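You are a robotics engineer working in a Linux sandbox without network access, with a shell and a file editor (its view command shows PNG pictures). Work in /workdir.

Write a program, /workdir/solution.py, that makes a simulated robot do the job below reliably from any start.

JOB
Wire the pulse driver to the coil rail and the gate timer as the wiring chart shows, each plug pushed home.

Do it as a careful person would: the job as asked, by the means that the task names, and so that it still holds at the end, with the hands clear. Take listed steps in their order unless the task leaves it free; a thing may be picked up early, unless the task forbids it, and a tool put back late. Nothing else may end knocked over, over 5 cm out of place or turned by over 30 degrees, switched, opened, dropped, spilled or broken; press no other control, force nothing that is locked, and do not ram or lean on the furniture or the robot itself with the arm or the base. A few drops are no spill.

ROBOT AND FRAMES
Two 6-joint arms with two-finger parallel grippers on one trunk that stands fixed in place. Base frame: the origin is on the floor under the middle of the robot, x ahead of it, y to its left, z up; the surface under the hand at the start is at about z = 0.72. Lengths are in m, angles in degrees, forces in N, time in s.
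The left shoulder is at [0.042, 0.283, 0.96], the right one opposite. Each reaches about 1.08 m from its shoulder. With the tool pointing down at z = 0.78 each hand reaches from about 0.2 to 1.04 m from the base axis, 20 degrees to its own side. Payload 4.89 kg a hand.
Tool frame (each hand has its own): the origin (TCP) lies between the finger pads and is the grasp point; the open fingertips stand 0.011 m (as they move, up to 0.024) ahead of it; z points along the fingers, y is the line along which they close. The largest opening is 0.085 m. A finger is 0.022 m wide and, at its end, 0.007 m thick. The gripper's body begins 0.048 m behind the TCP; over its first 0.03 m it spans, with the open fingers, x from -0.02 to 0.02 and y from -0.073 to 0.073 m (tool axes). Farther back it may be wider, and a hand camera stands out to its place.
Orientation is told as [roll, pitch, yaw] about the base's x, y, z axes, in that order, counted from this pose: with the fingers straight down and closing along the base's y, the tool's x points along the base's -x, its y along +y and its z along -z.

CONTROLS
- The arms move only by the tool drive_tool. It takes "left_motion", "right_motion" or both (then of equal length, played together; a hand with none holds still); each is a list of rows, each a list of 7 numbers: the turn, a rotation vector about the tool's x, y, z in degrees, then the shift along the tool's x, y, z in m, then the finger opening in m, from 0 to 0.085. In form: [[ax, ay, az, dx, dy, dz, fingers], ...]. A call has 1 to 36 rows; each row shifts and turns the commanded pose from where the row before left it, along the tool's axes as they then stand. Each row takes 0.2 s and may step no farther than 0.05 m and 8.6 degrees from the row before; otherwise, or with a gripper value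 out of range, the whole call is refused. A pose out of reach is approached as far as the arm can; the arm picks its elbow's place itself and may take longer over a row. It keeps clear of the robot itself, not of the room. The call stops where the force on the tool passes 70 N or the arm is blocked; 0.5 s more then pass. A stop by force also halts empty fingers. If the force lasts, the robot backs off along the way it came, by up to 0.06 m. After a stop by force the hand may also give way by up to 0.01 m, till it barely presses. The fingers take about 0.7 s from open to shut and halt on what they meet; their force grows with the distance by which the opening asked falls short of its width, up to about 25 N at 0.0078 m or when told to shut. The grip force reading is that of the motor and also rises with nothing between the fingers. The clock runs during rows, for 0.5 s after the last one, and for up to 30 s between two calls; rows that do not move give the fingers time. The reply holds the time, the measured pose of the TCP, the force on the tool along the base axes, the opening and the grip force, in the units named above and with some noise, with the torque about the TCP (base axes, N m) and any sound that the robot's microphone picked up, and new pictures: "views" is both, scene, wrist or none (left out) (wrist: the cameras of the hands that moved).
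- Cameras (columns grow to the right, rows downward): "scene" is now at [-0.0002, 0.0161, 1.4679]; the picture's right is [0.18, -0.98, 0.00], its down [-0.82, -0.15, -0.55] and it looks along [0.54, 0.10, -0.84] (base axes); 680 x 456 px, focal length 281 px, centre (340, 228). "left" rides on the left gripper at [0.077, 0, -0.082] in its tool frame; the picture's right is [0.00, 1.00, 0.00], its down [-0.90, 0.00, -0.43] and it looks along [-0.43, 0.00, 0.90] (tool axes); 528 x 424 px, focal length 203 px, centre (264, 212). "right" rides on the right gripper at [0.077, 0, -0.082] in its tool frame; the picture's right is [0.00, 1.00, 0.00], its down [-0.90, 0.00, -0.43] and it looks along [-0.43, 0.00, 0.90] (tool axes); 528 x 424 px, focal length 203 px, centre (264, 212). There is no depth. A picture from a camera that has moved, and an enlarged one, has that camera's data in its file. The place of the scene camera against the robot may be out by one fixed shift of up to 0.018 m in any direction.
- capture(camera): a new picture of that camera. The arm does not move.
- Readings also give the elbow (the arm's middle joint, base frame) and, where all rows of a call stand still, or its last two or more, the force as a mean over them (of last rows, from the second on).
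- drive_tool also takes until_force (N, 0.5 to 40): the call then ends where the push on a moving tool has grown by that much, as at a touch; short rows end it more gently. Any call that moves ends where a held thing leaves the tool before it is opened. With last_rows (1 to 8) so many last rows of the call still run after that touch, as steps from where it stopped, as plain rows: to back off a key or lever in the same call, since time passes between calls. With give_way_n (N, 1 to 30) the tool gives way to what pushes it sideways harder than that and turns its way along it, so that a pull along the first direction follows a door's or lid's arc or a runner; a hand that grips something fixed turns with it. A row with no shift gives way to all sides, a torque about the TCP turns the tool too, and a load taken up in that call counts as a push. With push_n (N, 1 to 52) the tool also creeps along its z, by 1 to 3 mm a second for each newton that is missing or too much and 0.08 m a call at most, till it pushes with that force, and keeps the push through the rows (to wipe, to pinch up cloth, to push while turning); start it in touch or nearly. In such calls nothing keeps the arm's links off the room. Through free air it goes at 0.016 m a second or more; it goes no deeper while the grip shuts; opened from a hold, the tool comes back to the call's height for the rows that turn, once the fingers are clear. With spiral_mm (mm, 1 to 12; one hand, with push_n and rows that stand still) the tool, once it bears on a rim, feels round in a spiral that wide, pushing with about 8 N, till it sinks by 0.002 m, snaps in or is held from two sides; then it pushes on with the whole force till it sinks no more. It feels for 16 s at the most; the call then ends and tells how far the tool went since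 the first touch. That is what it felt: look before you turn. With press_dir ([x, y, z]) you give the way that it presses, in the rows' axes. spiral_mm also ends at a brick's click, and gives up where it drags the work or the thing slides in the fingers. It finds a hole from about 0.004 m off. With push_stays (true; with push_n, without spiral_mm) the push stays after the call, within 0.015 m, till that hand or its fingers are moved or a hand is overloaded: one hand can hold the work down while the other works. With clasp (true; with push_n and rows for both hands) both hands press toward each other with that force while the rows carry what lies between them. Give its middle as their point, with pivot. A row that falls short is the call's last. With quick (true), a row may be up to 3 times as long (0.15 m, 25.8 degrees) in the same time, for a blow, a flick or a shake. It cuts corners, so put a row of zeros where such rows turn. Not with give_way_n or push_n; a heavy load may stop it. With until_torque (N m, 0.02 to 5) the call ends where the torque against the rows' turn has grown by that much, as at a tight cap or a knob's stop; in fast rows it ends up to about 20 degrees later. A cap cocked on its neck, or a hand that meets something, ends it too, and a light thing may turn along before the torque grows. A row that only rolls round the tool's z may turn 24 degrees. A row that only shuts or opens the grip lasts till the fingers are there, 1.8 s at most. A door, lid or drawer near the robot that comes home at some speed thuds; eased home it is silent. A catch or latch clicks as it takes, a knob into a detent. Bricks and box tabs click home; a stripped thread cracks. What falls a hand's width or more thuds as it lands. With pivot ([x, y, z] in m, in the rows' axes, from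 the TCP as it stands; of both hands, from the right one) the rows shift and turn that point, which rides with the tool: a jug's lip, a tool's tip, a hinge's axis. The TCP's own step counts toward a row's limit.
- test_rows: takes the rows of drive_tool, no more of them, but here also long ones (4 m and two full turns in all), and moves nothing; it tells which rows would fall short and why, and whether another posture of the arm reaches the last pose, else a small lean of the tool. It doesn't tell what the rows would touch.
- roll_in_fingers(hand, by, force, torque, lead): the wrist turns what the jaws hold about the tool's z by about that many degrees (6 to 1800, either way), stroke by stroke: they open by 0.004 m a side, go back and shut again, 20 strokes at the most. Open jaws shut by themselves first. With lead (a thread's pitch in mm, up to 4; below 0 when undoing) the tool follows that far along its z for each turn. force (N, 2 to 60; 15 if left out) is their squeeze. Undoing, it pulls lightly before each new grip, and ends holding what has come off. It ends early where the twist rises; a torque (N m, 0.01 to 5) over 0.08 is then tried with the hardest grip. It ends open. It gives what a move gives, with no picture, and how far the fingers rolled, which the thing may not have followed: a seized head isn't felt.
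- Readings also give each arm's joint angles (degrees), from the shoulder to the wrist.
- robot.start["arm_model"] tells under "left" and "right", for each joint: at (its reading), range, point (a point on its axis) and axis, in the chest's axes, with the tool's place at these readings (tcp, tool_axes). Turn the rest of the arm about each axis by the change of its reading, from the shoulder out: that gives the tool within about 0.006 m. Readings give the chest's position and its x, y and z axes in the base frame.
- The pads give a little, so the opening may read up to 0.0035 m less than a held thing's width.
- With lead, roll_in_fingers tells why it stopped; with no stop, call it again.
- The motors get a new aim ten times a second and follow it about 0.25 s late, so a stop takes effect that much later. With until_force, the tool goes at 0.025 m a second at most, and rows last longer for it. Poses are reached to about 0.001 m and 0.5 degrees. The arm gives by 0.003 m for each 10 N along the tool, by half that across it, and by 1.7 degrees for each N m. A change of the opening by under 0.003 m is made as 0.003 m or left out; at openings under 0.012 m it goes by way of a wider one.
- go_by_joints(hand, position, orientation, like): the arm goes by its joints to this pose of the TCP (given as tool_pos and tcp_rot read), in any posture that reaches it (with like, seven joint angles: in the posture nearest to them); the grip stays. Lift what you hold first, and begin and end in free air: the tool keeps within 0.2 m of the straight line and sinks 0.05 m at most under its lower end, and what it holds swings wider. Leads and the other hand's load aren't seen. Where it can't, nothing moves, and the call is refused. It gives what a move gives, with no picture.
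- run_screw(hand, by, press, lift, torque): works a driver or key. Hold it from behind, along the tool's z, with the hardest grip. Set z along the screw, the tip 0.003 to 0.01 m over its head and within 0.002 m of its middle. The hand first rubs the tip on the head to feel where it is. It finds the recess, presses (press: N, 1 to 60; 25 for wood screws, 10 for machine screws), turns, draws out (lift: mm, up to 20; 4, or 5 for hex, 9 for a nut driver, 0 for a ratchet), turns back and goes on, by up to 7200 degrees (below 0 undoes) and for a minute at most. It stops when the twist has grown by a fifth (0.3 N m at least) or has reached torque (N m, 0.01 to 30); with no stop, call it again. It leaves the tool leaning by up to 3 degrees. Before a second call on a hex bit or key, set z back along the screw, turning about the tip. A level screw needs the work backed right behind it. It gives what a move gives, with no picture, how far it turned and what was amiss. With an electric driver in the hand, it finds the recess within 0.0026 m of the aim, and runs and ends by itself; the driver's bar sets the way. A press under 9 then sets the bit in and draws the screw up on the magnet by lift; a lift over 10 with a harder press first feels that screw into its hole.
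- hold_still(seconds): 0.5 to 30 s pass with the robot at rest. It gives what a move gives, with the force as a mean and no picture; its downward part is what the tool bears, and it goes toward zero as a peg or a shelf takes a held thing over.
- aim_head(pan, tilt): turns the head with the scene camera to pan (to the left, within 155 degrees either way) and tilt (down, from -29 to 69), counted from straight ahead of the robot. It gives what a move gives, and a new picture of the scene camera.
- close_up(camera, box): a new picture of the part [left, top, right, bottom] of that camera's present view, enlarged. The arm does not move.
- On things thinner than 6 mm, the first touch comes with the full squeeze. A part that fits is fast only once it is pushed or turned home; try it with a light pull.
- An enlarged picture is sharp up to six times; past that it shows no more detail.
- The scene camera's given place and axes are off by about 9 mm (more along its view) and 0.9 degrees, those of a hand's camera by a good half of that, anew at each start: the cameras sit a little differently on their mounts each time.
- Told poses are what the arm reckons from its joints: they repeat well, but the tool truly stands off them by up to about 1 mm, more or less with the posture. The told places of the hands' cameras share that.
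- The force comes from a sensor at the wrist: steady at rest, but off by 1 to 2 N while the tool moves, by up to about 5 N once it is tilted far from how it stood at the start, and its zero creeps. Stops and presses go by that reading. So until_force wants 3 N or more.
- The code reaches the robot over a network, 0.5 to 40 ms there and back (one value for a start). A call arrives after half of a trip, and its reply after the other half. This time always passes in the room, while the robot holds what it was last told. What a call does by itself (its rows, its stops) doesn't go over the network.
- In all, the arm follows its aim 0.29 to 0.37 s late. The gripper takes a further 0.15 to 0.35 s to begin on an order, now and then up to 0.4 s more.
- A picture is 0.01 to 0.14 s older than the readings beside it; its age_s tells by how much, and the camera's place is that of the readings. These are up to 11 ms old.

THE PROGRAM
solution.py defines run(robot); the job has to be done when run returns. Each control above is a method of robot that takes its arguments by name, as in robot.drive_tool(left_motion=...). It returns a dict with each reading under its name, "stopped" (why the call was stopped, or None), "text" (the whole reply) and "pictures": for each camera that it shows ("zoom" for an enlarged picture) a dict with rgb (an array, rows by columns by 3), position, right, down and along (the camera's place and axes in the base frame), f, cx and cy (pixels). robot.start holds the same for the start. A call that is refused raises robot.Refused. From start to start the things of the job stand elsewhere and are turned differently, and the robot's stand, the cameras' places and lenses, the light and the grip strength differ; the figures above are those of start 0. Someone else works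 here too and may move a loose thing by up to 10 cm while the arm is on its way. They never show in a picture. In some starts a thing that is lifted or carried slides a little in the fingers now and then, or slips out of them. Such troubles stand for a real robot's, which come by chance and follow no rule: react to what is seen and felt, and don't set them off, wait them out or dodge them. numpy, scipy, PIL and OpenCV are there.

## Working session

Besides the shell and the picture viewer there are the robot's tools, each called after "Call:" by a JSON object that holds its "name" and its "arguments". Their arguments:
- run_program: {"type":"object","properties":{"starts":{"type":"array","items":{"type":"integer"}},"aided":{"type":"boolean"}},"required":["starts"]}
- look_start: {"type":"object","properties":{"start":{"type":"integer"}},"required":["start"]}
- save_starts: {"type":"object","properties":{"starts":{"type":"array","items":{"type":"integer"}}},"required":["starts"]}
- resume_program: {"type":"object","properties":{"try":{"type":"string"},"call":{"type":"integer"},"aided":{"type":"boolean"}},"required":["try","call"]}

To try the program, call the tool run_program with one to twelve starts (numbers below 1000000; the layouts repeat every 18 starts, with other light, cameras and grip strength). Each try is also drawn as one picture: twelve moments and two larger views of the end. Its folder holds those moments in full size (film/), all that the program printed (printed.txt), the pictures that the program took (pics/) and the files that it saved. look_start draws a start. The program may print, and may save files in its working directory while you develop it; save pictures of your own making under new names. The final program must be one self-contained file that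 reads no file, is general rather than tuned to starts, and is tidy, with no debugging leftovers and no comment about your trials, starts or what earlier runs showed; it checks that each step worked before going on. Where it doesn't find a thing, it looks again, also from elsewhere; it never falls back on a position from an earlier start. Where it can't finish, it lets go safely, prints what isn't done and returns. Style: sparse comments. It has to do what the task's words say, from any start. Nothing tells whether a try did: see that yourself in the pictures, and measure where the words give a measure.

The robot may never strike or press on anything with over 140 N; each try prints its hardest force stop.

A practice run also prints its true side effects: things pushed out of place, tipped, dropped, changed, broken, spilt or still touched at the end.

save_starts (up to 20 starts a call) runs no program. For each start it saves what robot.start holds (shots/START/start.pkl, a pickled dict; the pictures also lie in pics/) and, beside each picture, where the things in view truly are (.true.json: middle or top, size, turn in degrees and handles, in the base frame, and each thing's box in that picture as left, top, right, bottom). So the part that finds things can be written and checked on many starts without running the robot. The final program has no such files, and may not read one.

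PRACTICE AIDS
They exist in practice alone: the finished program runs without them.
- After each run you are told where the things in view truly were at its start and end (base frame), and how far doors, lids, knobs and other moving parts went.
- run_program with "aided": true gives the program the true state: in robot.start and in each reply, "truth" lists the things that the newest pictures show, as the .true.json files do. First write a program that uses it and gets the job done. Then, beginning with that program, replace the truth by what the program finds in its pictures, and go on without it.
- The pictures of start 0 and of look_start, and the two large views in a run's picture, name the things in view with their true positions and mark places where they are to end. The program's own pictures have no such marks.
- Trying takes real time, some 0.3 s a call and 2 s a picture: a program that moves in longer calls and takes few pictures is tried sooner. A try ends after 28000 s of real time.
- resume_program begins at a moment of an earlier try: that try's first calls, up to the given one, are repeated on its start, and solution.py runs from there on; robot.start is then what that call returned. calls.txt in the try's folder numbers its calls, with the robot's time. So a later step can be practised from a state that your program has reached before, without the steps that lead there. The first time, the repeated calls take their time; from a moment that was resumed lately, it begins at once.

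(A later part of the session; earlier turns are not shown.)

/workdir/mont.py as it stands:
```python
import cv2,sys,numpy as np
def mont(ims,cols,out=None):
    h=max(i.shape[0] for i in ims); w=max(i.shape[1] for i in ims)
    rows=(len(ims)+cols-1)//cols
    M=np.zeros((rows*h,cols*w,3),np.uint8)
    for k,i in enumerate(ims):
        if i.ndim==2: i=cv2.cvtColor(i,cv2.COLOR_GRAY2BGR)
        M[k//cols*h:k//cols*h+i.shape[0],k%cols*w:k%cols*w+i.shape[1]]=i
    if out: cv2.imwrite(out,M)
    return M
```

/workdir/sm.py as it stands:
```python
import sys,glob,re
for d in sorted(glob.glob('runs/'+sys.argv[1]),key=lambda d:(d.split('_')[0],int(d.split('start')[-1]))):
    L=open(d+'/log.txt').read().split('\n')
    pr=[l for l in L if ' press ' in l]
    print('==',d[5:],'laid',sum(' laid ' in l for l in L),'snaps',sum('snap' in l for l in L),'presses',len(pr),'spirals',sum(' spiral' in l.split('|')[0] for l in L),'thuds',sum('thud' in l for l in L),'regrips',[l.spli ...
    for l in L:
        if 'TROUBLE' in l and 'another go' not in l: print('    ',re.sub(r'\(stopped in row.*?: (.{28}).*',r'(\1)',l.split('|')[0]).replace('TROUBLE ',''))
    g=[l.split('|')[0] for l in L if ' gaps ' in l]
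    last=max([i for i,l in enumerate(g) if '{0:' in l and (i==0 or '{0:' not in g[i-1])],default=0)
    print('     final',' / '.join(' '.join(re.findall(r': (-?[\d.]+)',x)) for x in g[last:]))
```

Call:
{"name": "run_program", "arguments": {"starts": [135,137,138,139,141,143,144,145,146,147,148,149]}}

```text
start 135: the program ran to its end; ended at 654 s after 281 calls; force stops 0; side effects: none; picture: runs/017_start135/film.png
truly, at the start (base frame, m): red lead middle [0.434, -0.082, 0.723]; red plug middle [0.54, -0.08, 0.726], turned -100.0 degrees; red plug middle [0.533, -0.122, 0.726], turned -100.0 degrees; yellow lead middle [0.44, 0.114, 0.723]; yellow plug middle [0.54, 0.148, 0.726], turned -83.0 degrees; yellow plug middle [0.546, 0.107, 0.726], turned -83.0 degrees; blue lead middle [0.378, -0.281, 0.723]; blue plug middle [0.482, -0.258, 0.726], turned -89.0 degrees; blue plug middle [0.483, -0.3, 0.726], turned -89.0 degrees; green lead middle [0.457, -0.428, 0.723]; green plug middle [0.556, -0.383, 0.726], turned -77.0 degrees; green plug middle [0.566, -0.424, 0.726], turned -77.0 degrees; orange lead middle [0.397, 0.001, 0.723]; orange plug middle [0.506, 0.003, 0.726], turned -101.0 degrees; orange plug middle [0.498, -0.038, 0.726], turned -100.0 degrees; black lead middle [0.479, -0.205, 0.723]
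truly, at the end (base frame, m): red lead middle [0.525, 0.019, 0.739]; red plug middle [0.621, 0.098, 0.754], turned -90.0 degrees; red plug middle [0.621, -0.062, 0.754], turned -90.0 degrees; yellow lead middle [0.525, -0.017, 0.738]; yellow plug middle [0.621, 0.062, 0.754], turned -90.0 degrees; yellow plug middle [0.621, -0.098, 0.754], turned -90.0 degrees; blue lead middle [0.525, -0.053, 0.737]; blue plug middle [0.621, 0.026, 0.754], turned -89.0 degrees; blue plug middle [0.621, -0.134, 0.754], turned -90.0 degrees; green lead middle [0.524, -0.266, 0.737]; green plug middle [0.623, -0.186, 0.754], turned -90.0 degrees; green plug middle [0.623, -0.339, 0.754], turned -90.0 degrees; orange lead middle [0.524, -0.3, 0.738]; orange plug middle [0.623, -0.222, 0.754], turned -90.0 degrees; orange plug middle [0.623, -0.375, 0.754], turned -90.0 degrees; black lead middle [0.524, -0.333, 0.738]
All twelve plugs are home.

start 137: the program ran to its end; ended at 645 s after 306 calls; force stops 0; side effects: none; picture: runs/017_start137/film.png
truly, at the start (base frame, m): red lead middle [0.478, 0.01, 0.723]; red plug middle [0.557, 0.081, 0.726], turned -59.0 degrees; red plug middle [0.578, 0.045, 0.726], turned -60.0 degrees; yellow lead middle [0.47, 0.229, 0.723]; yellow plug middle [0.567, 0.274, 0.726], turned -77.0 degrees; yellow plug middle [0.577, 0.233, 0.726], turned -77.0 degrees; blue lead middle [0.481, -0.188, 0.723]; blue plug middle [0.579, -0.144, 0.726], turned -77.0 degrees; blue plug middle [0.588, -0.185, 0.726], turned -77.0 degrees; green lead middle [0.368, -0.249, 0.723]; green plug middle [0.473, -0.221, 0.726], turned -86.0 degrees; green plug middle [0.475, -0.263, 0.726], turned -86.0 degrees; orange lead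 middle [0.357, 0.073, 0.722]; orange plug middle [0.464, 0.088, 0.726], turned -93.0 degrees; orange plug middle [0.462, 0.046, 0.726], turned -93.0 degrees; black lead middle [0.447, -0.045, 0.727]
truly, at the end (base frame, m): red lead middle [0.525, 0.169, 0.739]; red plug middle [0.621, 0.248, 0.754], turned -90.0 degrees; red plug middle [0.621, 0.088, 0.754], turned -90.0 degrees; yellow lead middle [0.525, 0.133, 0.738]; yellow plug middle [0.621, 0.212, 0.754], turned -90.0 degrees; yellow plug middle [0.621, 0.052, 0.754], turned -90.0 degrees; blue lead middle [0.523, 0.097, 0.752]; blue plug middle [0.62, 0.175, 0.754], turned -88.0 degrees; green lead middle [0.524, -0.113, 0.738]; green plug middle [0.623, -0.036, 0.754], turned -90.0 degrees; green plug middle [0.623, -0.189, 0.754], turned -90.0 degrees; orange lead middle [0.524, -0.154, 0.739]; orange plug middle [0.623, -0.072, 0.754], turned -90.0 degrees; orange plug middle [0.623, -0.225, 0.754], turned -90.0 degrees; black lead middle [0.533, -0.186, 0.74]; black plug middle [0.623, -0.261, 0.754], turned -90.0 degrees
All twelve plugs are home.

start 138: the program ran to its end; ended at 657 s after 272 calls; force stops 0; side effects: none; picture: runs/017_start138/film.png
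truly, at the start (base frame, m): red lead middle [0.39, -0.068, 0.723]; red plug middle [0.495, -0.054, 0.726], turned -94.0 degrees; red plug middle [0.492, -0.096, 0.726], turned -94.0 degrees; yellow lead middle [0.32, 0.128, 0.723]; yellow plug middle [0.426, 0.139, 0.726], turned -96.0 degrees; yellow plug middle [0.421, 0.097, 0.726], turned -96.0 degrees; blue lead middle [0.429, -0.246, 0.725]; blue plug middle [0.533, -0.244, 0.726], turned -99.0 degrees; blue plug middle [0.532, -0.286, 0.726], turned -102.0 degrees; green lead middle [0.39, -0.409, 0.723]; green plug middle [0.476, -0.341, 0.726], turned -63.0 degrees; green plug middle [0.495, -0.379, 0.726], turned -63.0 degrees; orange lead middle [0.4, 0.061, 0.723]; orange plug middle [0.503, 0.095, 0.726], turned -85.0 degrees; orange plug middle [0.507, 0.053, 0.726], turned -85.0 degrees; black lead middle [0.363, -0.197, 0.725]
truly, at the end (base frame, m): red lead middle [0.475, 0.068, 0.738]; red plug middle [0.571, 0.148, 0.754], turned -90.0 degrees; red plug middle [0.571, -0.012, 0.754], turned -90.0 degrees; yellow lead middle [0.475, 0.033, 0.738]; yellow plug middle [0.571, 0.112, 0.754], turned -90.0 degrees; yellow plug middle [0.571, -0.048, 0.754], turned -90.0 degrees; blue lead middle [0.475, -0.003, 0.737]; blue plug middle [0.571, 0.076, 0.754], turned -90.0 degrees; blue plug middle [0.571, -0.084, 0.754], turned -90.0 degrees; green lead middle [0.474, -0.213, 0.739]; green plug middle [0.573, -0.136, 0.754], turned -90.0 degrees; green plug middle [0.573, -0.289, 0.754], turned -90.0 degrees; orange lead middle [0.474, -0.252, 0.738]; orange plug middle [0.573, -0.172, 0.754], turned -90.0 degrees; orange plug middle [0.573, -0.325, 0.754], turned -90.0 degrees; black lead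 middle [0.473, -0.285, 0.739]
All twelve plugs are home.

start 139: the program ran to its end; ended at 614 s after 263 calls; force stops 0; side effects: none; picture: runs/017_start139/film.png
truly, at the start (base frame, m): red lead middle [0.419, -0.043, 0.723]; red plug middle [0.524, -0.026, 0.726], turned -93.0 degrees; red plug middle [0.522, -0.068, 0.726], turned -93.0 degrees; yellow lead middle [0.35, 0.128, 0.724]; yellow plug middle [0.455, 0.147, 0.726], turned -90.0 degrees; yellow plug middle [0.454, 0.105, 0.726], turned -94.0 degrees; blue lead middle [0.434, -0.279, 0.723]; blue plug middle [0.535, -0.243, 0.726], turned -82.0 degrees; blue plug middle [0.541, -0.285, 0.726], turned -82.0 degrees; green lead middle [0.4, -0.38, 0.723]; green plug middle [0.504, -0.349, 0.726], turned -84.0 degrees; green plug middle [0.508, -0.39, 0.726], turned -84.0 degrees; orange lead middle [0.347, 0.067, 0.724]; orange plug middle [0.448, 0.029, 0.726], turned -119.0 degrees; orange plug middle [0.427, -0.006, 0.726], turned -123.0 degrees; black lead middle [0.43, -0.172, 0.723]
truly, at the end (base frame, m): red lead middle [0.475, 0.069, 0.737]; red plug middle [0.571, 0.148, 0.753], turned -90.0 degrees; red plug middle [0.571, -0.012, 0.754], turned -90.0 degrees; yellow lead middle [0.475, 0.034, 0.737]; yellow plug middle [0.571, 0.112, 0.754], turned -90.0 degrees; yellow plug middle [0.571, -0.048, 0.753], turned -90.0 degrees; blue lead middle [0.474, -0.002, 0.738]; blue plug middle [0.571, 0.076, 0.754], turned -90.0 degrees; blue plug middle [0.571, -0.084, 0.754], turned -90.0 degrees; green lead middle [0.474, -0.213, 0.736]; green plug middle [0.573, -0.136, 0.754], turned -90.0 degrees; green plug middle [0.573, -0.289, 0.754], turned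 -90.0 degrees; orange lead middle [0.475, -0.247, 0.736]; orange plug middle [0.573, -0.172, 0.754], turned -90.0 degrees; orange plug middle [0.573, -0.325, 0.754], turned -90.0 degrees; black lead middle [0.474, -0.285, 0.737]
All twelve plugs are home.

start 141: the program ran to its end; ended at 508 s after 230 calls; force stops 0; side effects: none; picture: runs/017_start141/film.png
truly, at the start (base frame, m): red lead middle [0.485, 0.041, 0.723]; red plug middle [0.59, 0.057, 0.726], turned -93.0 degrees; red plug middle [0.587, 0.015, 0.726], turned -93.0 degrees; yellow lead middle [0.432, 0.277, 0.723]; yellow plug middle [0.536, 0.3, 0.726], turned -89.0 degrees; yellow plug middle [0.536, 0.258, 0.726], turned -89.0 degrees; blue lead middle [0.39, -0.108, 0.723]; blue plug middle [0.496, -0.113, 0.726], turned -104.0 degrees; blue plug middle [0.486, -0.153, 0.726], turned -104.0 degrees; green lead middle [0.35, -0.245, 0.722]; green plug middle [0.454, -0.213, 0.726], turned -84.0 degrees; green plug middle [0.459, -0.254, 0.726], turned -84.0 degrees; orange lead middle [0.438, 0.161, 0.723]; orange plug middle [0.542, 0.128, 0.726], turned -119.0 degrees; orange plug middle [0.522, 0.092, 0.726], turned -119.0 degrees; black lead middle [0.413, -0.034, 0.723]
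truly, at the end (base frame, m): red lead middle [0.525, 0.169, 0.737]; red plug middle [0.621, 0.248, 0.754], turned -90.0 degrees; red plug middle [0.621, 0.088, 0.754], turned -90.0 degrees; yellow lead middle [0.525, 0.133, 0.74]; yellow plug middle [0.621, 0.212, 0.754], turned -90.0 degrees; yellow plug middle [0.621, 0.052, 0.754], turned -90.0 degrees; blue lead middle [0.525, 0.097, 0.737]; blue plug middle [0.621, 0.176, 0.753], turned -90.0 degrees; blue plug middle [0.621, 0.016, 0.754], turned -90.0 degrees; green lead middle [0.524, -0.114, 0.738]; green plug middle [0.623, -0.036, 0.754], turned -90.0 degrees; green plug middle [0.623, -0.189, 0.754], turned -90.0 degrees; orange lead middle [0.524, -0.15, 0.738]; orange plug middle [0.623, -0.072, 0.754], turned -90.0 degrees; orange plug middle [0.623, -0.225, 0.754], turned -90.0 degrees; black lead middle [0.524, -0.186, 0.739]
All twelve plugs are home.

start 143: the program ran to its end; ended at 559 s after 248 calls; force stops 0; side effects: none; picture: runs/017_start143/film.png
truly, at the start (base frame, m): red lead middle [0.404, 0.029, 0.723]; red plug middle [0.51, 0.017, 0.726], turned -108.0 degrees; red plug middle [0.497, -0.023, 0.726], turned -108.0 degrees; yellow lead middle [0.302, 0.151, 0.722]; yellow plug middle [0.399, 0.194, 0.726], turned -77.0 degrees; yellow plug middle [0.408, 0.154, 0.726], turned -77.0 degrees; blue lead middle [0.35, -0.229, 0.725]; blue plug middle [0.454, -0.209, 0.726], turned 104.0 degrees; blue plug middle [0.448, -0.252, 0.727], turned 71.0 degrees; green lead middle [0.355, -0.283, 0.723]; green plug middle [0.464, -0.287, 0.726], turned -103.0 degrees; green plug middle [0.454, -0.328, 0.726], turned -103.0 degrees; orange lead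 middle [0.388, 0.144, 0.726]; orange plug middle [0.491, 0.122, 0.726], turned -110.0 degrees; orange plug middle [0.477, 0.083, 0.726], turned -110.0 degrees; black lead middle [0.377, -0.108, 0.723]
truly, at the end (base frame, m): red lead middle [0.476, 0.12, 0.737]; red plug middle [0.571, 0.198, 0.754], turned -90.0 degrees; red plug middle [0.571, 0.038, 0.754], turned -90.0 degrees; yellow lead middle [0.475, 0.083, 0.737]; yellow plug middle [0.571, 0.162, 0.754], turned -90.0 degrees; yellow plug middle [0.571, 0.002, 0.754], turned -90.0 degrees; blue lead middle [0.483, 0.047, 0.743]; blue plug middle [0.571, -0.034, 0.754], turned 90.0 degrees; green lead middle [0.474, -0.163, 0.738]; green plug middle [0.573, -0.086, 0.754], turned -90.0 degrees; green plug middle [0.573, -0.239, 0.754], turned -90.0 degrees; orange lead middle [0.475, -0.197, 0.737]; orange plug middle [0.573, -0.122, 0.754], turned -90.0 degrees; orange plug middle [0.573, -0.275, 0.754], turned -90.0 degrees; black lead middle [0.474, -0.236, 0.738]; black plug middle [0.573, -0.158, 0.754], turned -90.0 degrees
All twelve plugs are home.

start 144: the program ran to its end; ended at 628 s after 262 calls; force stops 0; side effects: none; picture: runs/017_start144/film.png
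truly, at the start (base frame, m): red lead middle [0.47, 0.03, 0.723]; red plug middle [0.574, 0.051, 0.726], turned -90.0 degrees; red plug middle [0.574, 0.009, 0.726], turned -90.0 degrees; yellow lead middle [0.428, 0.255, 0.723]; yellow plug middle [0.529, 0.289, 0.726], turned -83.0 degrees; yellow plug middle [0.534, 0.248, 0.726], turned -83.0 degrees; blue lead middle [0.462, -0.124, 0.723]; blue plug middle [0.569, -0.12, 0.726], turned -99.0 degrees; blue plug middle [0.562, -0.161, 0.726], turned -99.0 degrees; green lead middle [0.48, -0.197, 0.723]; green plug middle [0.587, -0.217, 0.726], turned -112.0 degrees; green plug middle [0.571, -0.255, 0.726], turned -112.0 degrees; orange lead middle [0.477, 0.117, 0.723]; orange plug middle [0.575, 0.162, 0.726], turned -76.0 degrees; orange plug middle [0.585, 0.122, 0.726], turned -76.0 degrees; black lead middle [0.442, -0.032, 0.723]
truly, at the end (base frame, m): red lead middle [0.525, 0.168, 0.739]; red plug middle [0.621, 0.248, 0.754], turned -90.0 degrees; red plug middle [0.621, 0.088, 0.754], turned -90.0 degrees; yellow lead middle [0.525, 0.133, 0.737]; yellow plug middle [0.621, 0.212, 0.754], turned -90.0 degrees; yellow plug middle [0.621, 0.052, 0.754], turned -90.0 degrees; blue lead middle [0.524, 0.097, 0.738]; blue plug middle [0.621, 0.176, 0.754], turned -90.0 degrees; blue plug middle [0.621, 0.016, 0.754], turned -90.0 degrees; green lead middle [0.524, -0.113, 0.737]; green plug middle [0.623, -0.036, 0.754], turned -90.0 degrees; green plug middle [0.623, -0.189, 0.754], turned -90.0 degrees; orange lead middle [0.525, -0.149, 0.736]; orange plug middle [0.623, -0.072, 0.754], turned -90.0 degrees; orange plug middle [0.623, -0.225, 0.754], turned -90.0 degrees; black lead middle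 [0.524, -0.187, 0.737]
All twelve plugs are home.

start 145: the program ran to its end; ended at 597 s after 251 calls; force stops 0; side effects: none; picture: runs/017_start145/film.png
truly, at the start (base frame, m): red lead middle [0.479, 0.008, 0.723]; red plug middle [0.583, 0.032, 0.726], turned -88.0 degrees; red plug middle [0.584, -0.01, 0.726], turned -88.0 degrees; yellow lead middle [0.477, 0.13, 0.723]; yellow plug middle [0.55, 0.201, 0.726], turned -64.0 degrees; yellow plug middle [0.581, 0.167, 0.726], turned -58.0 degrees; blue lead middle [0.469, -0.188, 0.723]; blue plug middle [0.575, -0.201, 0.726], turned -108.0 degrees; blue plug middle [0.562, -0.241, 0.726], turned -108.0 degrees; green lead middle [0.469, -0.306, 0.723]; green plug middle [0.577, -0.296, 0.726], turned -96.0 degrees; green plug middle [0.573, -0.338, 0.726], turned -96.0 degrees; orange lead middle [0.43, 0.096, 0.725]; orange plug middle [0.539, 0.108, 0.726], turned -92.0 degrees; orange plug middle [0.534, 0.072, 0.726], turned -92.0 degrees; black lead middle [0.429, -0.116, 0.723]
truly, at the end (base frame, m): red lead middle [0.526, 0.119, 0.737]; red plug middle [0.621, 0.198, 0.754], turned -90.0 degrees; red plug middle [0.621, 0.038, 0.754], turned -90.0 degrees; yellow lead middle [0.525, 0.083, 0.737]; yellow plug middle [0.621, 0.162, 0.754], turned -90.0 degrees; yellow plug middle [0.621, 0.002, 0.754], turned -90.0 degrees; blue lead middle [0.525, 0.048, 0.737]; blue plug middle [0.621, 0.126, 0.754], turned -90.0 degrees; blue plug middle [0.621, -0.034, 0.754], turned -90.0 degrees; green lead middle [0.524, -0.163, 0.737]; green plug middle [0.623, -0.086, 0.754], turned -90.0 degrees; green plug middle [0.623, -0.239, 0.754], turned -90.0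 degrees; orange lead middle [0.524, -0.2, 0.737]; orange plug middle [0.623, -0.122, 0.754], turned -90.0 degrees; orange plug middle [0.623, -0.275, 0.754], turned -90.0 degrees; black lead middle [0.524, -0.236, 0.739]
All twelve plugs are home.

start 146: the program ran to its end; ended at 663 s after 271 calls; force stops 0; side effects: none; picture: runs/017_start146/film.png
truly, at the start (base frame, m): red lead middle [0.334, 0.022, 0.723]; red plug middle [0.409, 0.098, 0.726], turned -56.0 degrees; red plug middle [0.432, 0.063, 0.726], turned -56.0 degrees; yellow lead middle [0.363, 0.292, 0.723]; yellow plug middle [0.458, 0.339, 0.726], turned -76.0 degrees; yellow plug middle [0.469, 0.298, 0.726], turned -76.0 degrees; blue lead middle [0.339, -0.144, 0.723]; blue plug middle [0.432, -0.092, 0.726], turned -72.0 degrees; blue plug middle [0.445, -0.132, 0.726], turned -72.0 degrees; green lead middle [0.274, -0.232, 0.723]; green plug middle [0.363, -0.169, 0.726], turned -66.0 degrees; green plug middle [0.38, -0.208, 0.726], turned -66.0 degrees; orange lead middle [0.314, 0.141, 0.723]; orange plug middle [0.402, 0.204, 0.726], turned -66.0 degrees; orange plug middle [0.419, 0.166, 0.726], turned -66.0 degrees; black lead middle [0.327, -0.059, 0.723]
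truly, at the end (base frame, m): red lead middle [0.425, 0.219, 0.738]; red plug middle [0.521, 0.298, 0.754], turned -90.0 degrees; red plug middle [0.521, 0.138, 0.754], turned -90.0 degrees; yellow lead middle [0.425, 0.183, 0.738]; yellow plug middle [0.521, 0.262, 0.754], turned -90.0 degrees; yellow plug middle [0.521, 0.102, 0.754], turned -90.0 degrees; blue lead middle [0.424, 0.148, 0.739]; blue plug middle [0.521, 0.226, 0.754], turned -90.0 degrees; blue plug middle [0.521, 0.066, 0.754], turned -90.0 degrees; green lead middle [0.424, -0.063, 0.737]; green plug middle [0.523, 0.014, 0.754], turned -90.0 degrees; green plug middle [0.523, -0.139, 0.754], turned -90.0 degrees; orange lead middle [0.425, -0.1, 0.737]; orange plug middle [0.523, -0.022, 0.754], turned -90.0 degrees; orange plug middle [0.523, -0.175, 0.754], turned -90.0 degrees; black lead middle [0.424, -0.135, 0.738]
All twelve plugs are home.

start 147: the program ran to its end; ended at 601 s after 249 calls; force stops 0; side effects: none; picture: runs/017_start147/film.png
truly, at the start (base frame, m): red lead middle [0.464, -0.037, 0.723]; red plug middle [0.567, -0.009, 0.726], turned -86.0 degrees; red plug middle [0.57, -0.051, 0.726], turned -86.0 degrees; yellow lead middle [0.442, 0.193, 0.723]; yellow plug middle [0.548, 0.2, 0.726], turned -98.0 degrees; yellow plug middle [0.542, 0.158, 0.726], turned -98.0 degrees; blue lead middle [0.399, -0.136, 0.723]; blue plug middle [0.503, -0.16, 0.726], turned -114.0 degrees; blue plug middle [0.486, -0.198, 0.726], turned -114.0 degrees; green lead middle [0.399, -0.297, 0.723]; green plug middle [0.508, -0.303, 0.726], turned -104.0 degrees; green plug middle [0.497, -0.343, 0.726], turned -104.0 degrees; orange lead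 middle [0.435, 0.041, 0.723]; orange plug middle [0.516, 0.113, 0.726], turned -60.0 degrees; orange plug middle [0.537, 0.077, 0.726], turned -60.0 degrees; black lead middle [0.477, -0.182, 0.726]
truly, at the end (base frame, m): red lead middle [0.526, 0.119, 0.736]; red plug middle [0.621, 0.198, 0.754], turned -90.0 degrees; red plug middle [0.621, 0.038, 0.754], turned -90.0 degrees; yellow lead middle [0.525, 0.083, 0.738]; yellow plug middle [0.621, 0.162, 0.754], turned -90.0 degrees; yellow plug middle [0.621, 0.002, 0.754], turned -90.0 degrees; blue lead middle [0.524, 0.048, 0.739]; blue plug middle [0.621, 0.126, 0.754], turned -90.0 degrees; blue plug middle [0.621, -0.034, 0.754], turned -90.0 degrees; green lead middle [0.524, -0.163, 0.739]; green plug middle [0.623, -0.086, 0.754], turned -90.0 degrees; green plug middle [0.623, -0.239, 0.754], turned -90.0 degrees; orange lead middle [0.526, -0.2, 0.735]; orange plug middle [0.623, -0.122, 0.754], turned -90.0 degrees; orange plug middle [0.623, -0.275, 0.754], turned -90.0 degrees; black lead middle [0.523, -0.234, 0.74]
All twelve plugs are home.

start 148: the program ran to its end; ended at 607 s after 257 calls; force stops 0; side effects: none; picture: runs/017_start148/film.png
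truly, at the start (base frame, m): red lead middle [0.425, -0.097, 0.723]; red plug middle [0.531, -0.085, 0.726], turned -95.0 degrees; red plug middle [0.527, -0.127, 0.726], turned -95.0 degrees; yellow lead middle [0.347, 0.055, 0.723]; yellow plug middle [0.43, 0.121, 0.726], turned -63.0 degrees; yellow plug middle [0.449, 0.083, 0.726], turned -63.0 degrees; blue lead middle [0.366, -0.287, 0.723]; blue plug middle [0.472, -0.303, 0.726], turned -110.0 degrees; blue plug middle [0.458, -0.342, 0.726], turned -110.0 degrees; green lead middle [0.328, -0.422, 0.723]; green plug middle [0.434, -0.399, 0.726], turned -89.0 degrees; green plug middle [0.435, -0.441, 0.726], turned -89.0 degrees; orange lead middle [0.416, -0.016, 0.723]; orange plug middle [0.515, 0.028, 0.726], turned -77.0 degrees; orange plug middle [0.524, -0.013, 0.726], turned -77.0 degrees; black lead middle [0.429, -0.221, 0.723]
truly, at the end (base frame, m): red lead middle [0.475, 0.02, 0.737]; red plug middle [0.571, 0.098, 0.754], turned -90.0 degrees; red plug middle [0.571, -0.062, 0.754], turned -90.0 degrees; yellow lead middle [0.475, -0.017, 0.738]; yellow plug middle [0.571, 0.062, 0.754], turned -90.0 degrees; yellow plug middle [0.571, -0.098, 0.753], turned -90.0 degrees; blue lead middle [0.474, -0.052, 0.738]; blue plug middle [0.571, 0.026, 0.754], turned -90.0 degrees; blue plug middle [0.571, -0.134, 0.754], turned -90.0 degrees; green lead middle [0.474, -0.263, 0.737]; green plug middle [0.573, -0.186, 0.754], turned -90.0 degrees; green plug middle [0.573, -0.339, 0.754], turned -90.0 degrees; orange lead middle [0.475, -0.302, 0.737]; orange plug middle [0.573, -0.222, 0.754], turned -90.0 degrees; orange plug middle [0.573, -0.375, 0.754], turned -90.0 degrees; black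 lead middle [0.475, -0.336, 0.736]
All twelve plugs are home.

start 149: the program ran to its end; ended at 590 s after 251 calls; force stops 0; side effects: none; picture: runs/017_start149/film.png
truly, at the start (base frame, m): red lead middle [0.425, -0.054, 0.724]; red plug middle [0.532, -0.041, 0.726], turned -90.0 degrees; red plug middle [0.526, -0.075, 0.726], turned -89.0 degrees; yellow lead middle [0.432, 0.137, 0.723]; yellow plug middle [0.538, 0.143, 0.726], turned -98.0 degrees; yellow plug middle [0.533, 0.102, 0.726], turned -98.0 degrees; blue lead middle [0.461, -0.199, 0.725]; blue plug middle [0.555, -0.239, 0.726], turned -125.0 degrees; blue plug middle [0.54, -0.277, 0.726], turned -126.0 degrees; green lead middle [0.408, -0.393, 0.723]; green plug middle [0.496, -0.329, 0.726], turned -65.0 degrees; green plug middle [0.514, -0.367, 0.726], turned -65.0 degrees; orange lead middle [0.389, -0.008, 0.724]; orange plug middle [0.486, 0.045, 0.726], turned -71.0 degrees; orange plug middle [0.493, 0.01, 0.726], turned -69.0 degrees; black lead middle [0.421, -0.127, 0.725]
truly, at the end (base frame, m): red lead middle [0.525, 0.069, 0.739]; red plug middle [0.621, 0.148, 0.754], turned -90.0 degrees; red plug middle [0.621, -0.012, 0.754], turned -90.0 degrees; yellow lead middle [0.525, 0.033, 0.737]; yellow plug middle [0.621, 0.112, 0.754], turned -90.0 degrees; yellow plug middle [0.621, -0.048, 0.754], turned -90.0 degrees; blue lead middle [0.524, -0.002, 0.739]; blue plug middle [0.621, 0.076, 0.754], turned -90.0 degrees; blue plug middle [0.621, -0.084, 0.754], turned -90.0 degrees; green lead middle [0.524, -0.213, 0.737]; green plug middle [0.623, -0.136, 0.754], turned -90.0 degrees; green plug middle [0.623, -0.289, 0.754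], turned -90.0 degrees; orange lead middle [0.525, -0.249, 0.739]; orange plug middle [0.623, -0.172, 0.754], turned -90.0 degrees; orange plug middle [0.623, -0.325, 0.754], turned -90.0 degrees; black lead middle [0.524, -0.285, 0.738]
All twelve plugs are home.
```

```bash
cd /workdir && python3 sm.py '017_*'; python3 lg.py '017_start137' | tail -n 90
```

```text
== 017_start135 laid 4 snaps 12 presses 12 spirals 0 thuds 0 regrips [] again 0
      345.3 the green plug was not gripped 
      366.4 the green plug was not gripped 
     final -1.4 -1.3 -1.3 / -0.4 -0.3 -0.4 / 0.2 0.2 0.2 / 0.8 1.0 0.8
== 017_start137 laid 3 snaps 12 presses 12 spirals 0 thuds 0 regrips [] again 1
      198.3 the orange plug was not gripped 
      224.8 something is in the way of the orange plug 
      462.0 the black plug was not gripped 
      517.8 the orange lead cannot be reached 
     final 0.1 0.1 0.5 / 0.3 0.3 0.4 / 0.3 0.4 0.3 / 0.1 0.1 -0.0
== 017_start138 laid 5 snaps 12 presses 13 spirals 1 thuds 0 regrips [] again 0
     final -1.3 -1.2 -1.2 / -0.7 -0.6 -0.7 / 0.0 0.1 0.1 / 0.6 0.6 0.6
== 017_start139 laid 4 snaps 12 presses 12 spirals 0 thuds 0 regrips [] again 2
     final 0.1 0.0 0.0 / 0.2 0.3 0.3 / 0.3 0.2 0.3 / 0.2 0.4 0.2
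== 017_start141 laid 2 snaps 12 presses 12 spirals 0 thuds 0 regrips [] again 0
     final 0.3 0.3 0.3 / 0.0 0.1 -0.0 / 0.2 0.1 0.1 / 0.4 0.5 0.4
== 017_start143 laid 3 snaps 12 presses 12 spirals 0 thuds 0 regrips [] again 1
     final 0.9 0.9 0.9 / -0.1 -0.1 -0.1 / -0.9 -0.8 -0.8 / 0.5 0.5 0.3
== 017_start144 laid 4 snaps 12 presses 12 spirals 0 thuds 0 regrips [] again 0
      275.5 something is in the way of the red plug 
     final 0.6 0.7 0.7 / 0.1 0.1 -0.1 / -0.6 -0.6 -0.7 / -0.2 -0.3 -0.4
== 017_start145 laid 4 snaps 12 presses 12 spirals 0 thuds 0 regrips [] again 0
     final 0.5 0.5 0.4 / 0.1 0.1 -0.0 / -0.5 -0.5 -0.5 / -0.1 -0.2 -0.2
== 017_start146 laid 4 snaps 12 presses 12 spirals 0 thuds 0 regrips [] again 1
      516.2 something is in the way of the black plug 
      538.8 the black plug was not gripped 
     final 0.1 0.1 0.0 / 0.0 0.1 0.1 / 0.5 0.6 0.6 / 0.9 0.9 0.8
== 017_start147 laid 4 snaps 12 presses 12 spirals 0 thuds 0 regrips [] again 0
     final 0.3 0.3 0.2 / -0.2 -0.1 -0.2 / -0.3 -0.2 -0.3 / -0.1 -0.1 -0.2
== 017_start148 laid 4 snaps 12 presses 12 spirals 0 thuds 0 regrips [] again 0
     final 0.5 0.6 0.5 / 0.3 0.4 0.2 / 0.9 1.1 0.9 / -0.0 -0.0 -0.2
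== 017_start149 laid 4 snaps 12 presses 13 spirals 1 thuds 0 regrips [] again 0
     final 0.3 0.3 0.2 / 0.3 0.3 0.3 / -0.2 -0.2 -0.3 / 0.6 0.5 0.5

== 017_start137
14.6 target yellow ['orange', 'red'] T 
18.4 take red 0.005 F 0.056 0.054 30 0.986  l ; laid 0.108 -0.288 -28 
68.1 target yellow [] T 
76.9 take yellow 0.005 F 0.058 0.243 13 0.984  r
101.2 take yellow 0.005 F 0.122 0.256 13 0.981  l ; p22(0,0) l SNAP ; p22(1,-1) r SNAP
136.7 target red [] T 
143.9 take red 0.005 F 0.236 -0.032 102 0.987  l
152.2 take red 0.005 F 0.108 -0.289 -25 0.988  r ; p22(1,-0) l SNAP ; p22(0,0) r SNAP
189.8 target blue ['orange'] T 
192.7 take orange 0.164 F 0.021 0.06 -20 0.0  r
198.3 TROUBLE the orange plug was not gripped  r F[-0.9, 0.3, 1.3] w0.0124
199.8 TROUBLE the orange lead needs another go  r F[-0.6, 0.3, 1.2] w0.0209
206.8 gaps {0: 0.1, 1: 0.1} 
208.6 gaps {3: 0.2, 4: 0.2} 
210.1 gaps {} 
216.7 gaps {} 
218.8 target blue ['orange'] T 
221.7 take orange 0.158 F 0.1 0.208 34 0.0  r
224.8 TROUBLE something is in the way of the orange plug  r F[-0.4, 0.7, 1.9] w0.0167
224.8 TROUBLE the orange lead needs another go  r F[-0.4, 0.7, 1.9] w0.0167
231.5 gaps {0: -0.0, 1: -0.0} 
233.3 gaps {3: 0.3, 4: 0.3} 
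234.8 gaps {} 
241.7 gaps {} 
244.2 target blue [] T 
253.4 take blue 0.005 F 0.056 -0.134 13 0.972  l
279.2 take blue 0.005 F 0.119 -0.14 -11 0.971  r ; p22(1,-1) l SNAP ; p22(1,-0) r SNAP
316.7 target green ['black'] T 
319.7 take black 0.005 F 0.091 -0.069 -25 0.826  r ; laid 0.157 0.275 52 
369.1 target green [] T 
377.3 take green 0.005 F 0.164 -0.212 4 0.961  l
399.2 take green 0.005 F 0.163 -0.246 -32 0.975  r ; p22(-0,0) r SNAP ; p22(0,0) l SNAP
435.1 target black [] T 
438.1 take black 0.005 F 0.155 0.275 28 0.925  l
453.8 take black 0.005 T 0.234 0.043 -75 0.767  r
462.0 TROUBLE the black plug was not gripped  r F[0.3, 0.3, 1.1] w0.0124
481.0 take black 0.005 T 0.235 0.044 -68 0.808  r ; p22(1,-1) r SNAP ; p22(0,0) l SNAP
517.8 target orange [] F 
517.8 TROUBLE the orange lead cannot be reached  l F[-0.3, 0.1, 0.8] w0.0236
517.8 TROUBLE the orange lead needs another go  l F[-0.3, 0.1, 0.8] w0.0236
520.9 gaps {0: 0.2, 1: 0.2, 2: 0.1} 
522.6 gaps {3: -0.0, 4: 0.0, 5: -0.1} 
524.2 gaps {6: 0.3, 8: 0.3} 
530.9 gaps {9: 0.1, 11: 0.0} 
533.1 target orange [] F 
535.6 take orange 0.038 F 0.172 0.098 -8 0.708  r ; laid 0.157 0.262 52 
579.4 target orange [] T 
585.4 take orange 0.005 F 0.151 0.256 37 0.986  l
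594.4 take orange 0.005 F 0.141 -0.021 -61 0.988  r ; p22(-0,-0) r SNAP ; p22(-0,0) l SNAP
631.8 gaps {0: 0.1, 1: 0.1, 2: 0.5} 
633.7 gaps {3: 0.3, 4: 0.3, 5: 0.4} 
635.2 gaps {6: 0.3, 7: 0.4, 8: 0.3} 
642.7 gaps {9: 0.1, 10: 0.1, 11: -0.0} 
```

View /workdir/runs/017_start137/film.png

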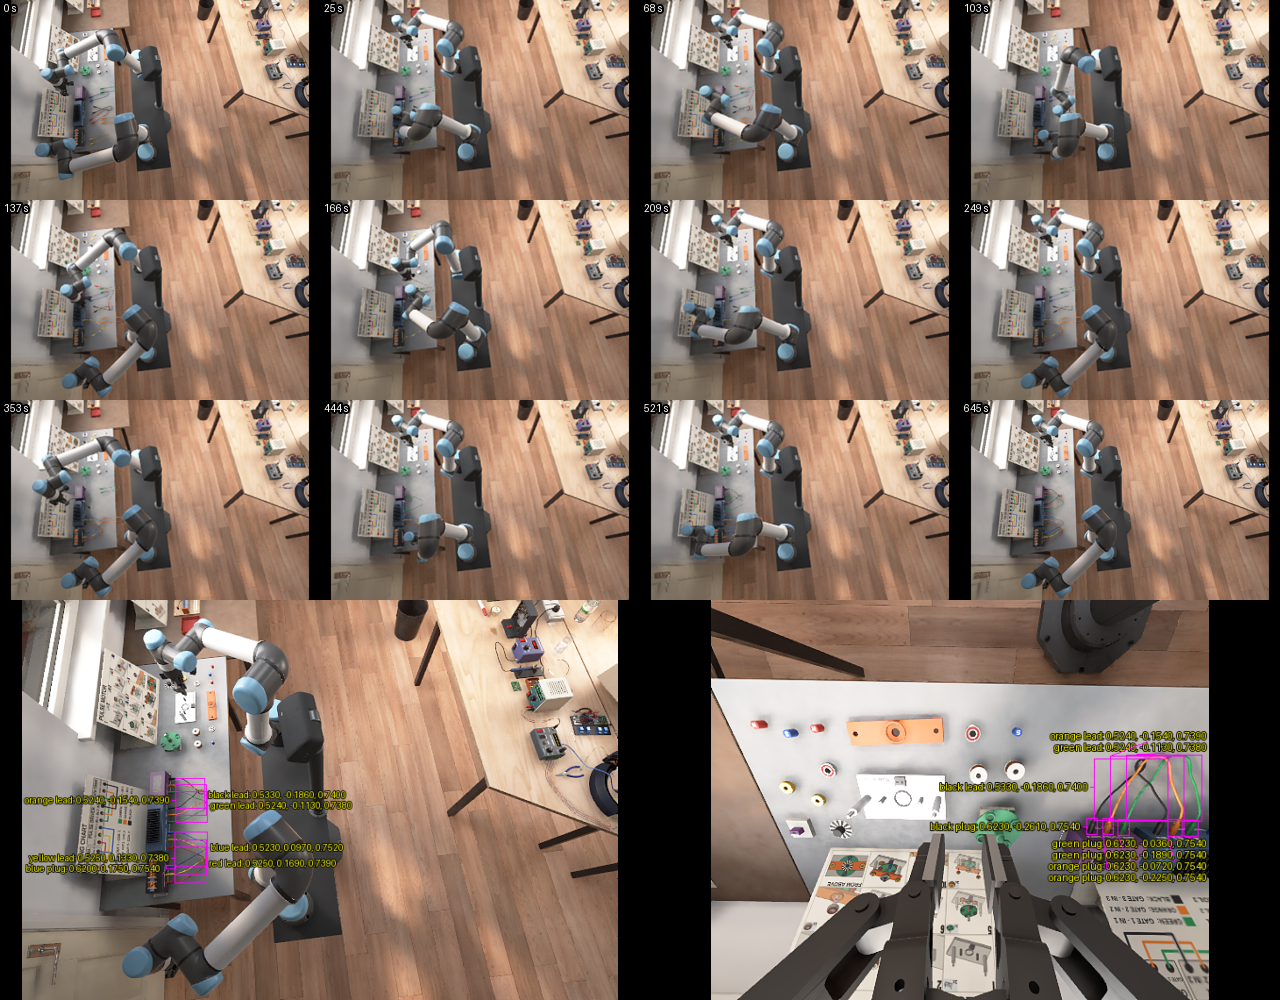

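View /workdir/runs/017_start143/film.png

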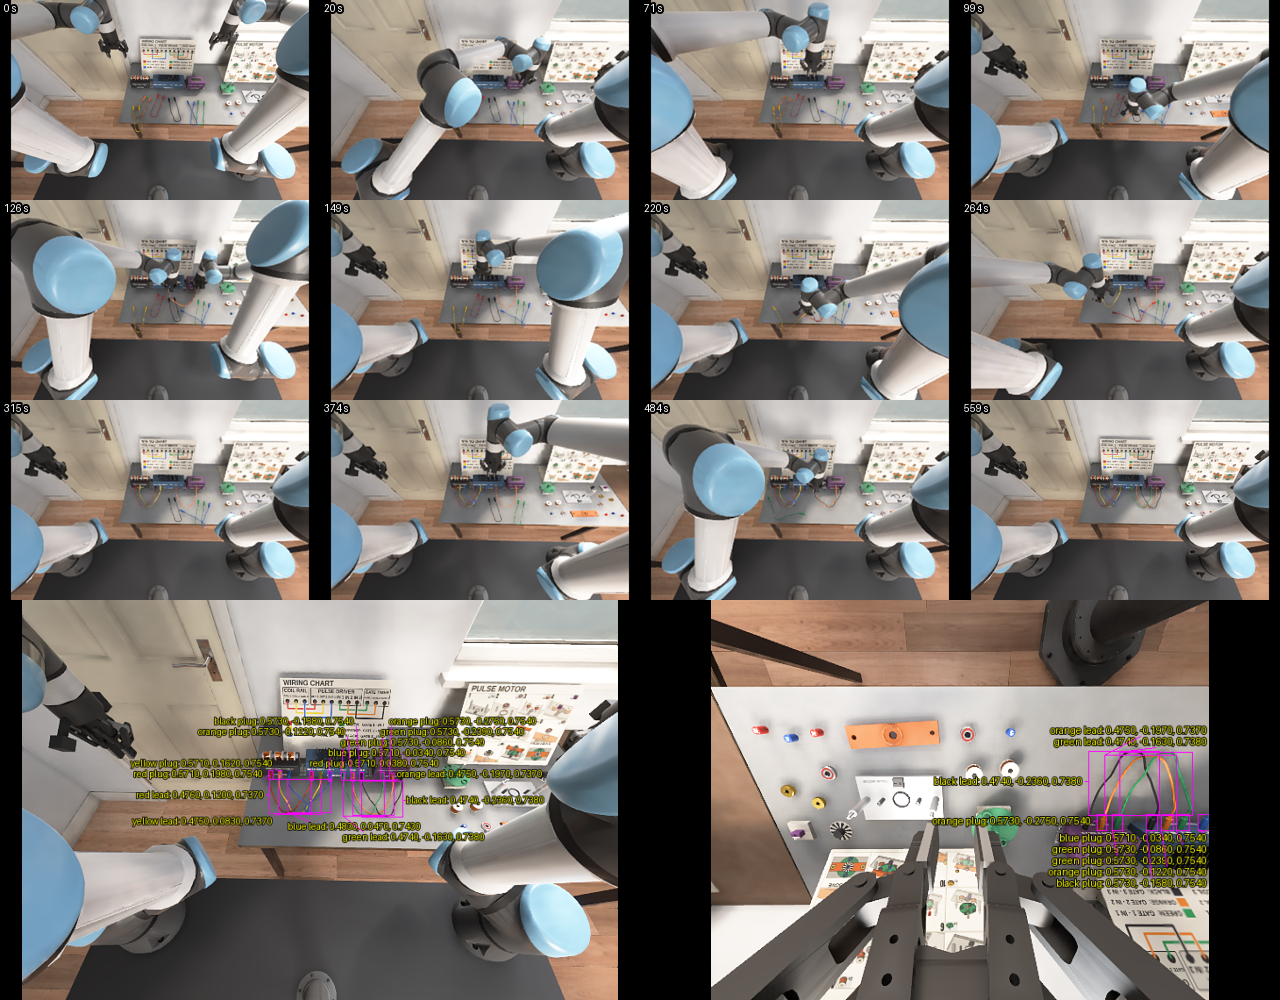

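```bash
cd /workdir && cat pic.py | head -40; python3 pic.py 2 760 017_start137:630:636 017_start143:543:549; ls runs/017_start137/pics | tail; grep -n "gaps" runs/017_start143/log.txt | tail -4
```

```text
import sys,glob,re,cv2,json
from mont import mont
# pic.py run t0 t1 [cols] [scale]: pictures taken between two robot times
def between(run,t0,t1):
    d='runs/'+run
    calls=[l.split() for l in open(d+'/calls.txt') if l[0].isdigit()]
    fs=sorted(glob.glob(d+'/pics/*.png'))
    fs=sorted([f for f in fs if not f.split('/')[-1].startswith('000')],key=lambda f:int(f.split('/')[-1].split('_')[0]))
    cs=[c for c in calls if c[3] in('close_up','capture')]
    out=[(f,c[0],c[1]) for f,c in zip(fs,cs) if t0<=float(c[1])<=t1]
    return out
if __name__=='__main__':
    ims=[]
    for a in sys.argv[3:]:
        r,t0,t1=a.split(':')
        for f,n,t in between(r,float(t0),float(t1)):
            im=cv2.imread(f); im=cv2.resize(im,(int(float(sys.argv[2])),int(float(sys.argv[2])*im.shape[0]/im.shape[1])),interpolation=cv2.INTER_AREA)
            cv2.putText(im,'%s #%s %ss'%(r.split('start')[-1],n,t),(3,14),0,0.5,(0,255,255),1); ims.append(im)
    mont(ims,int(sys.argv[1]),'v/a.png'); print(len(ims))
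5
331_zoom.json
331_zoom.png
337_zoom.json
337_zoom.png
339_zoom.json
339_zoom.png
341_zoom.json
341_zoom.png
344_zoom.json
344_zoom.png
171: 546.1 gaps {0: 0.9, 1: 0.9, 2: 0.9} | l [0.638, 0.1621, 0.9102] [-0.2, -0.5, -0.3] [-0.3, 0.1, 0.0] 0.0237 0.1 None
172: 547.9 gaps {3: -0.1, 4: -0.1, 5: -0.1} | l [0.6379, 0.0014, 0.9105] [-0.1, -0.5, -0.3] [-0.2, 0.5, -0.2] 0.0237 0.1 None
173: 549.4 gaps {6: -0.9, 7: -0.8, 8: -0.8} | l [0.6378, -0.1228, 0.9099] [-0.1, 0.0, -0.3] [-0.1, 0.8, -0.3] 0.0237 0.1 None
174: 556.1 gaps {9: 0.5, 10: 0.5, 11: 0.3} | r [0.6372, -0.275, 0.9081] [-0.4, 0.1, -0.1] [0.4, 0.7, 0.4] 0.024 0.0 None
```

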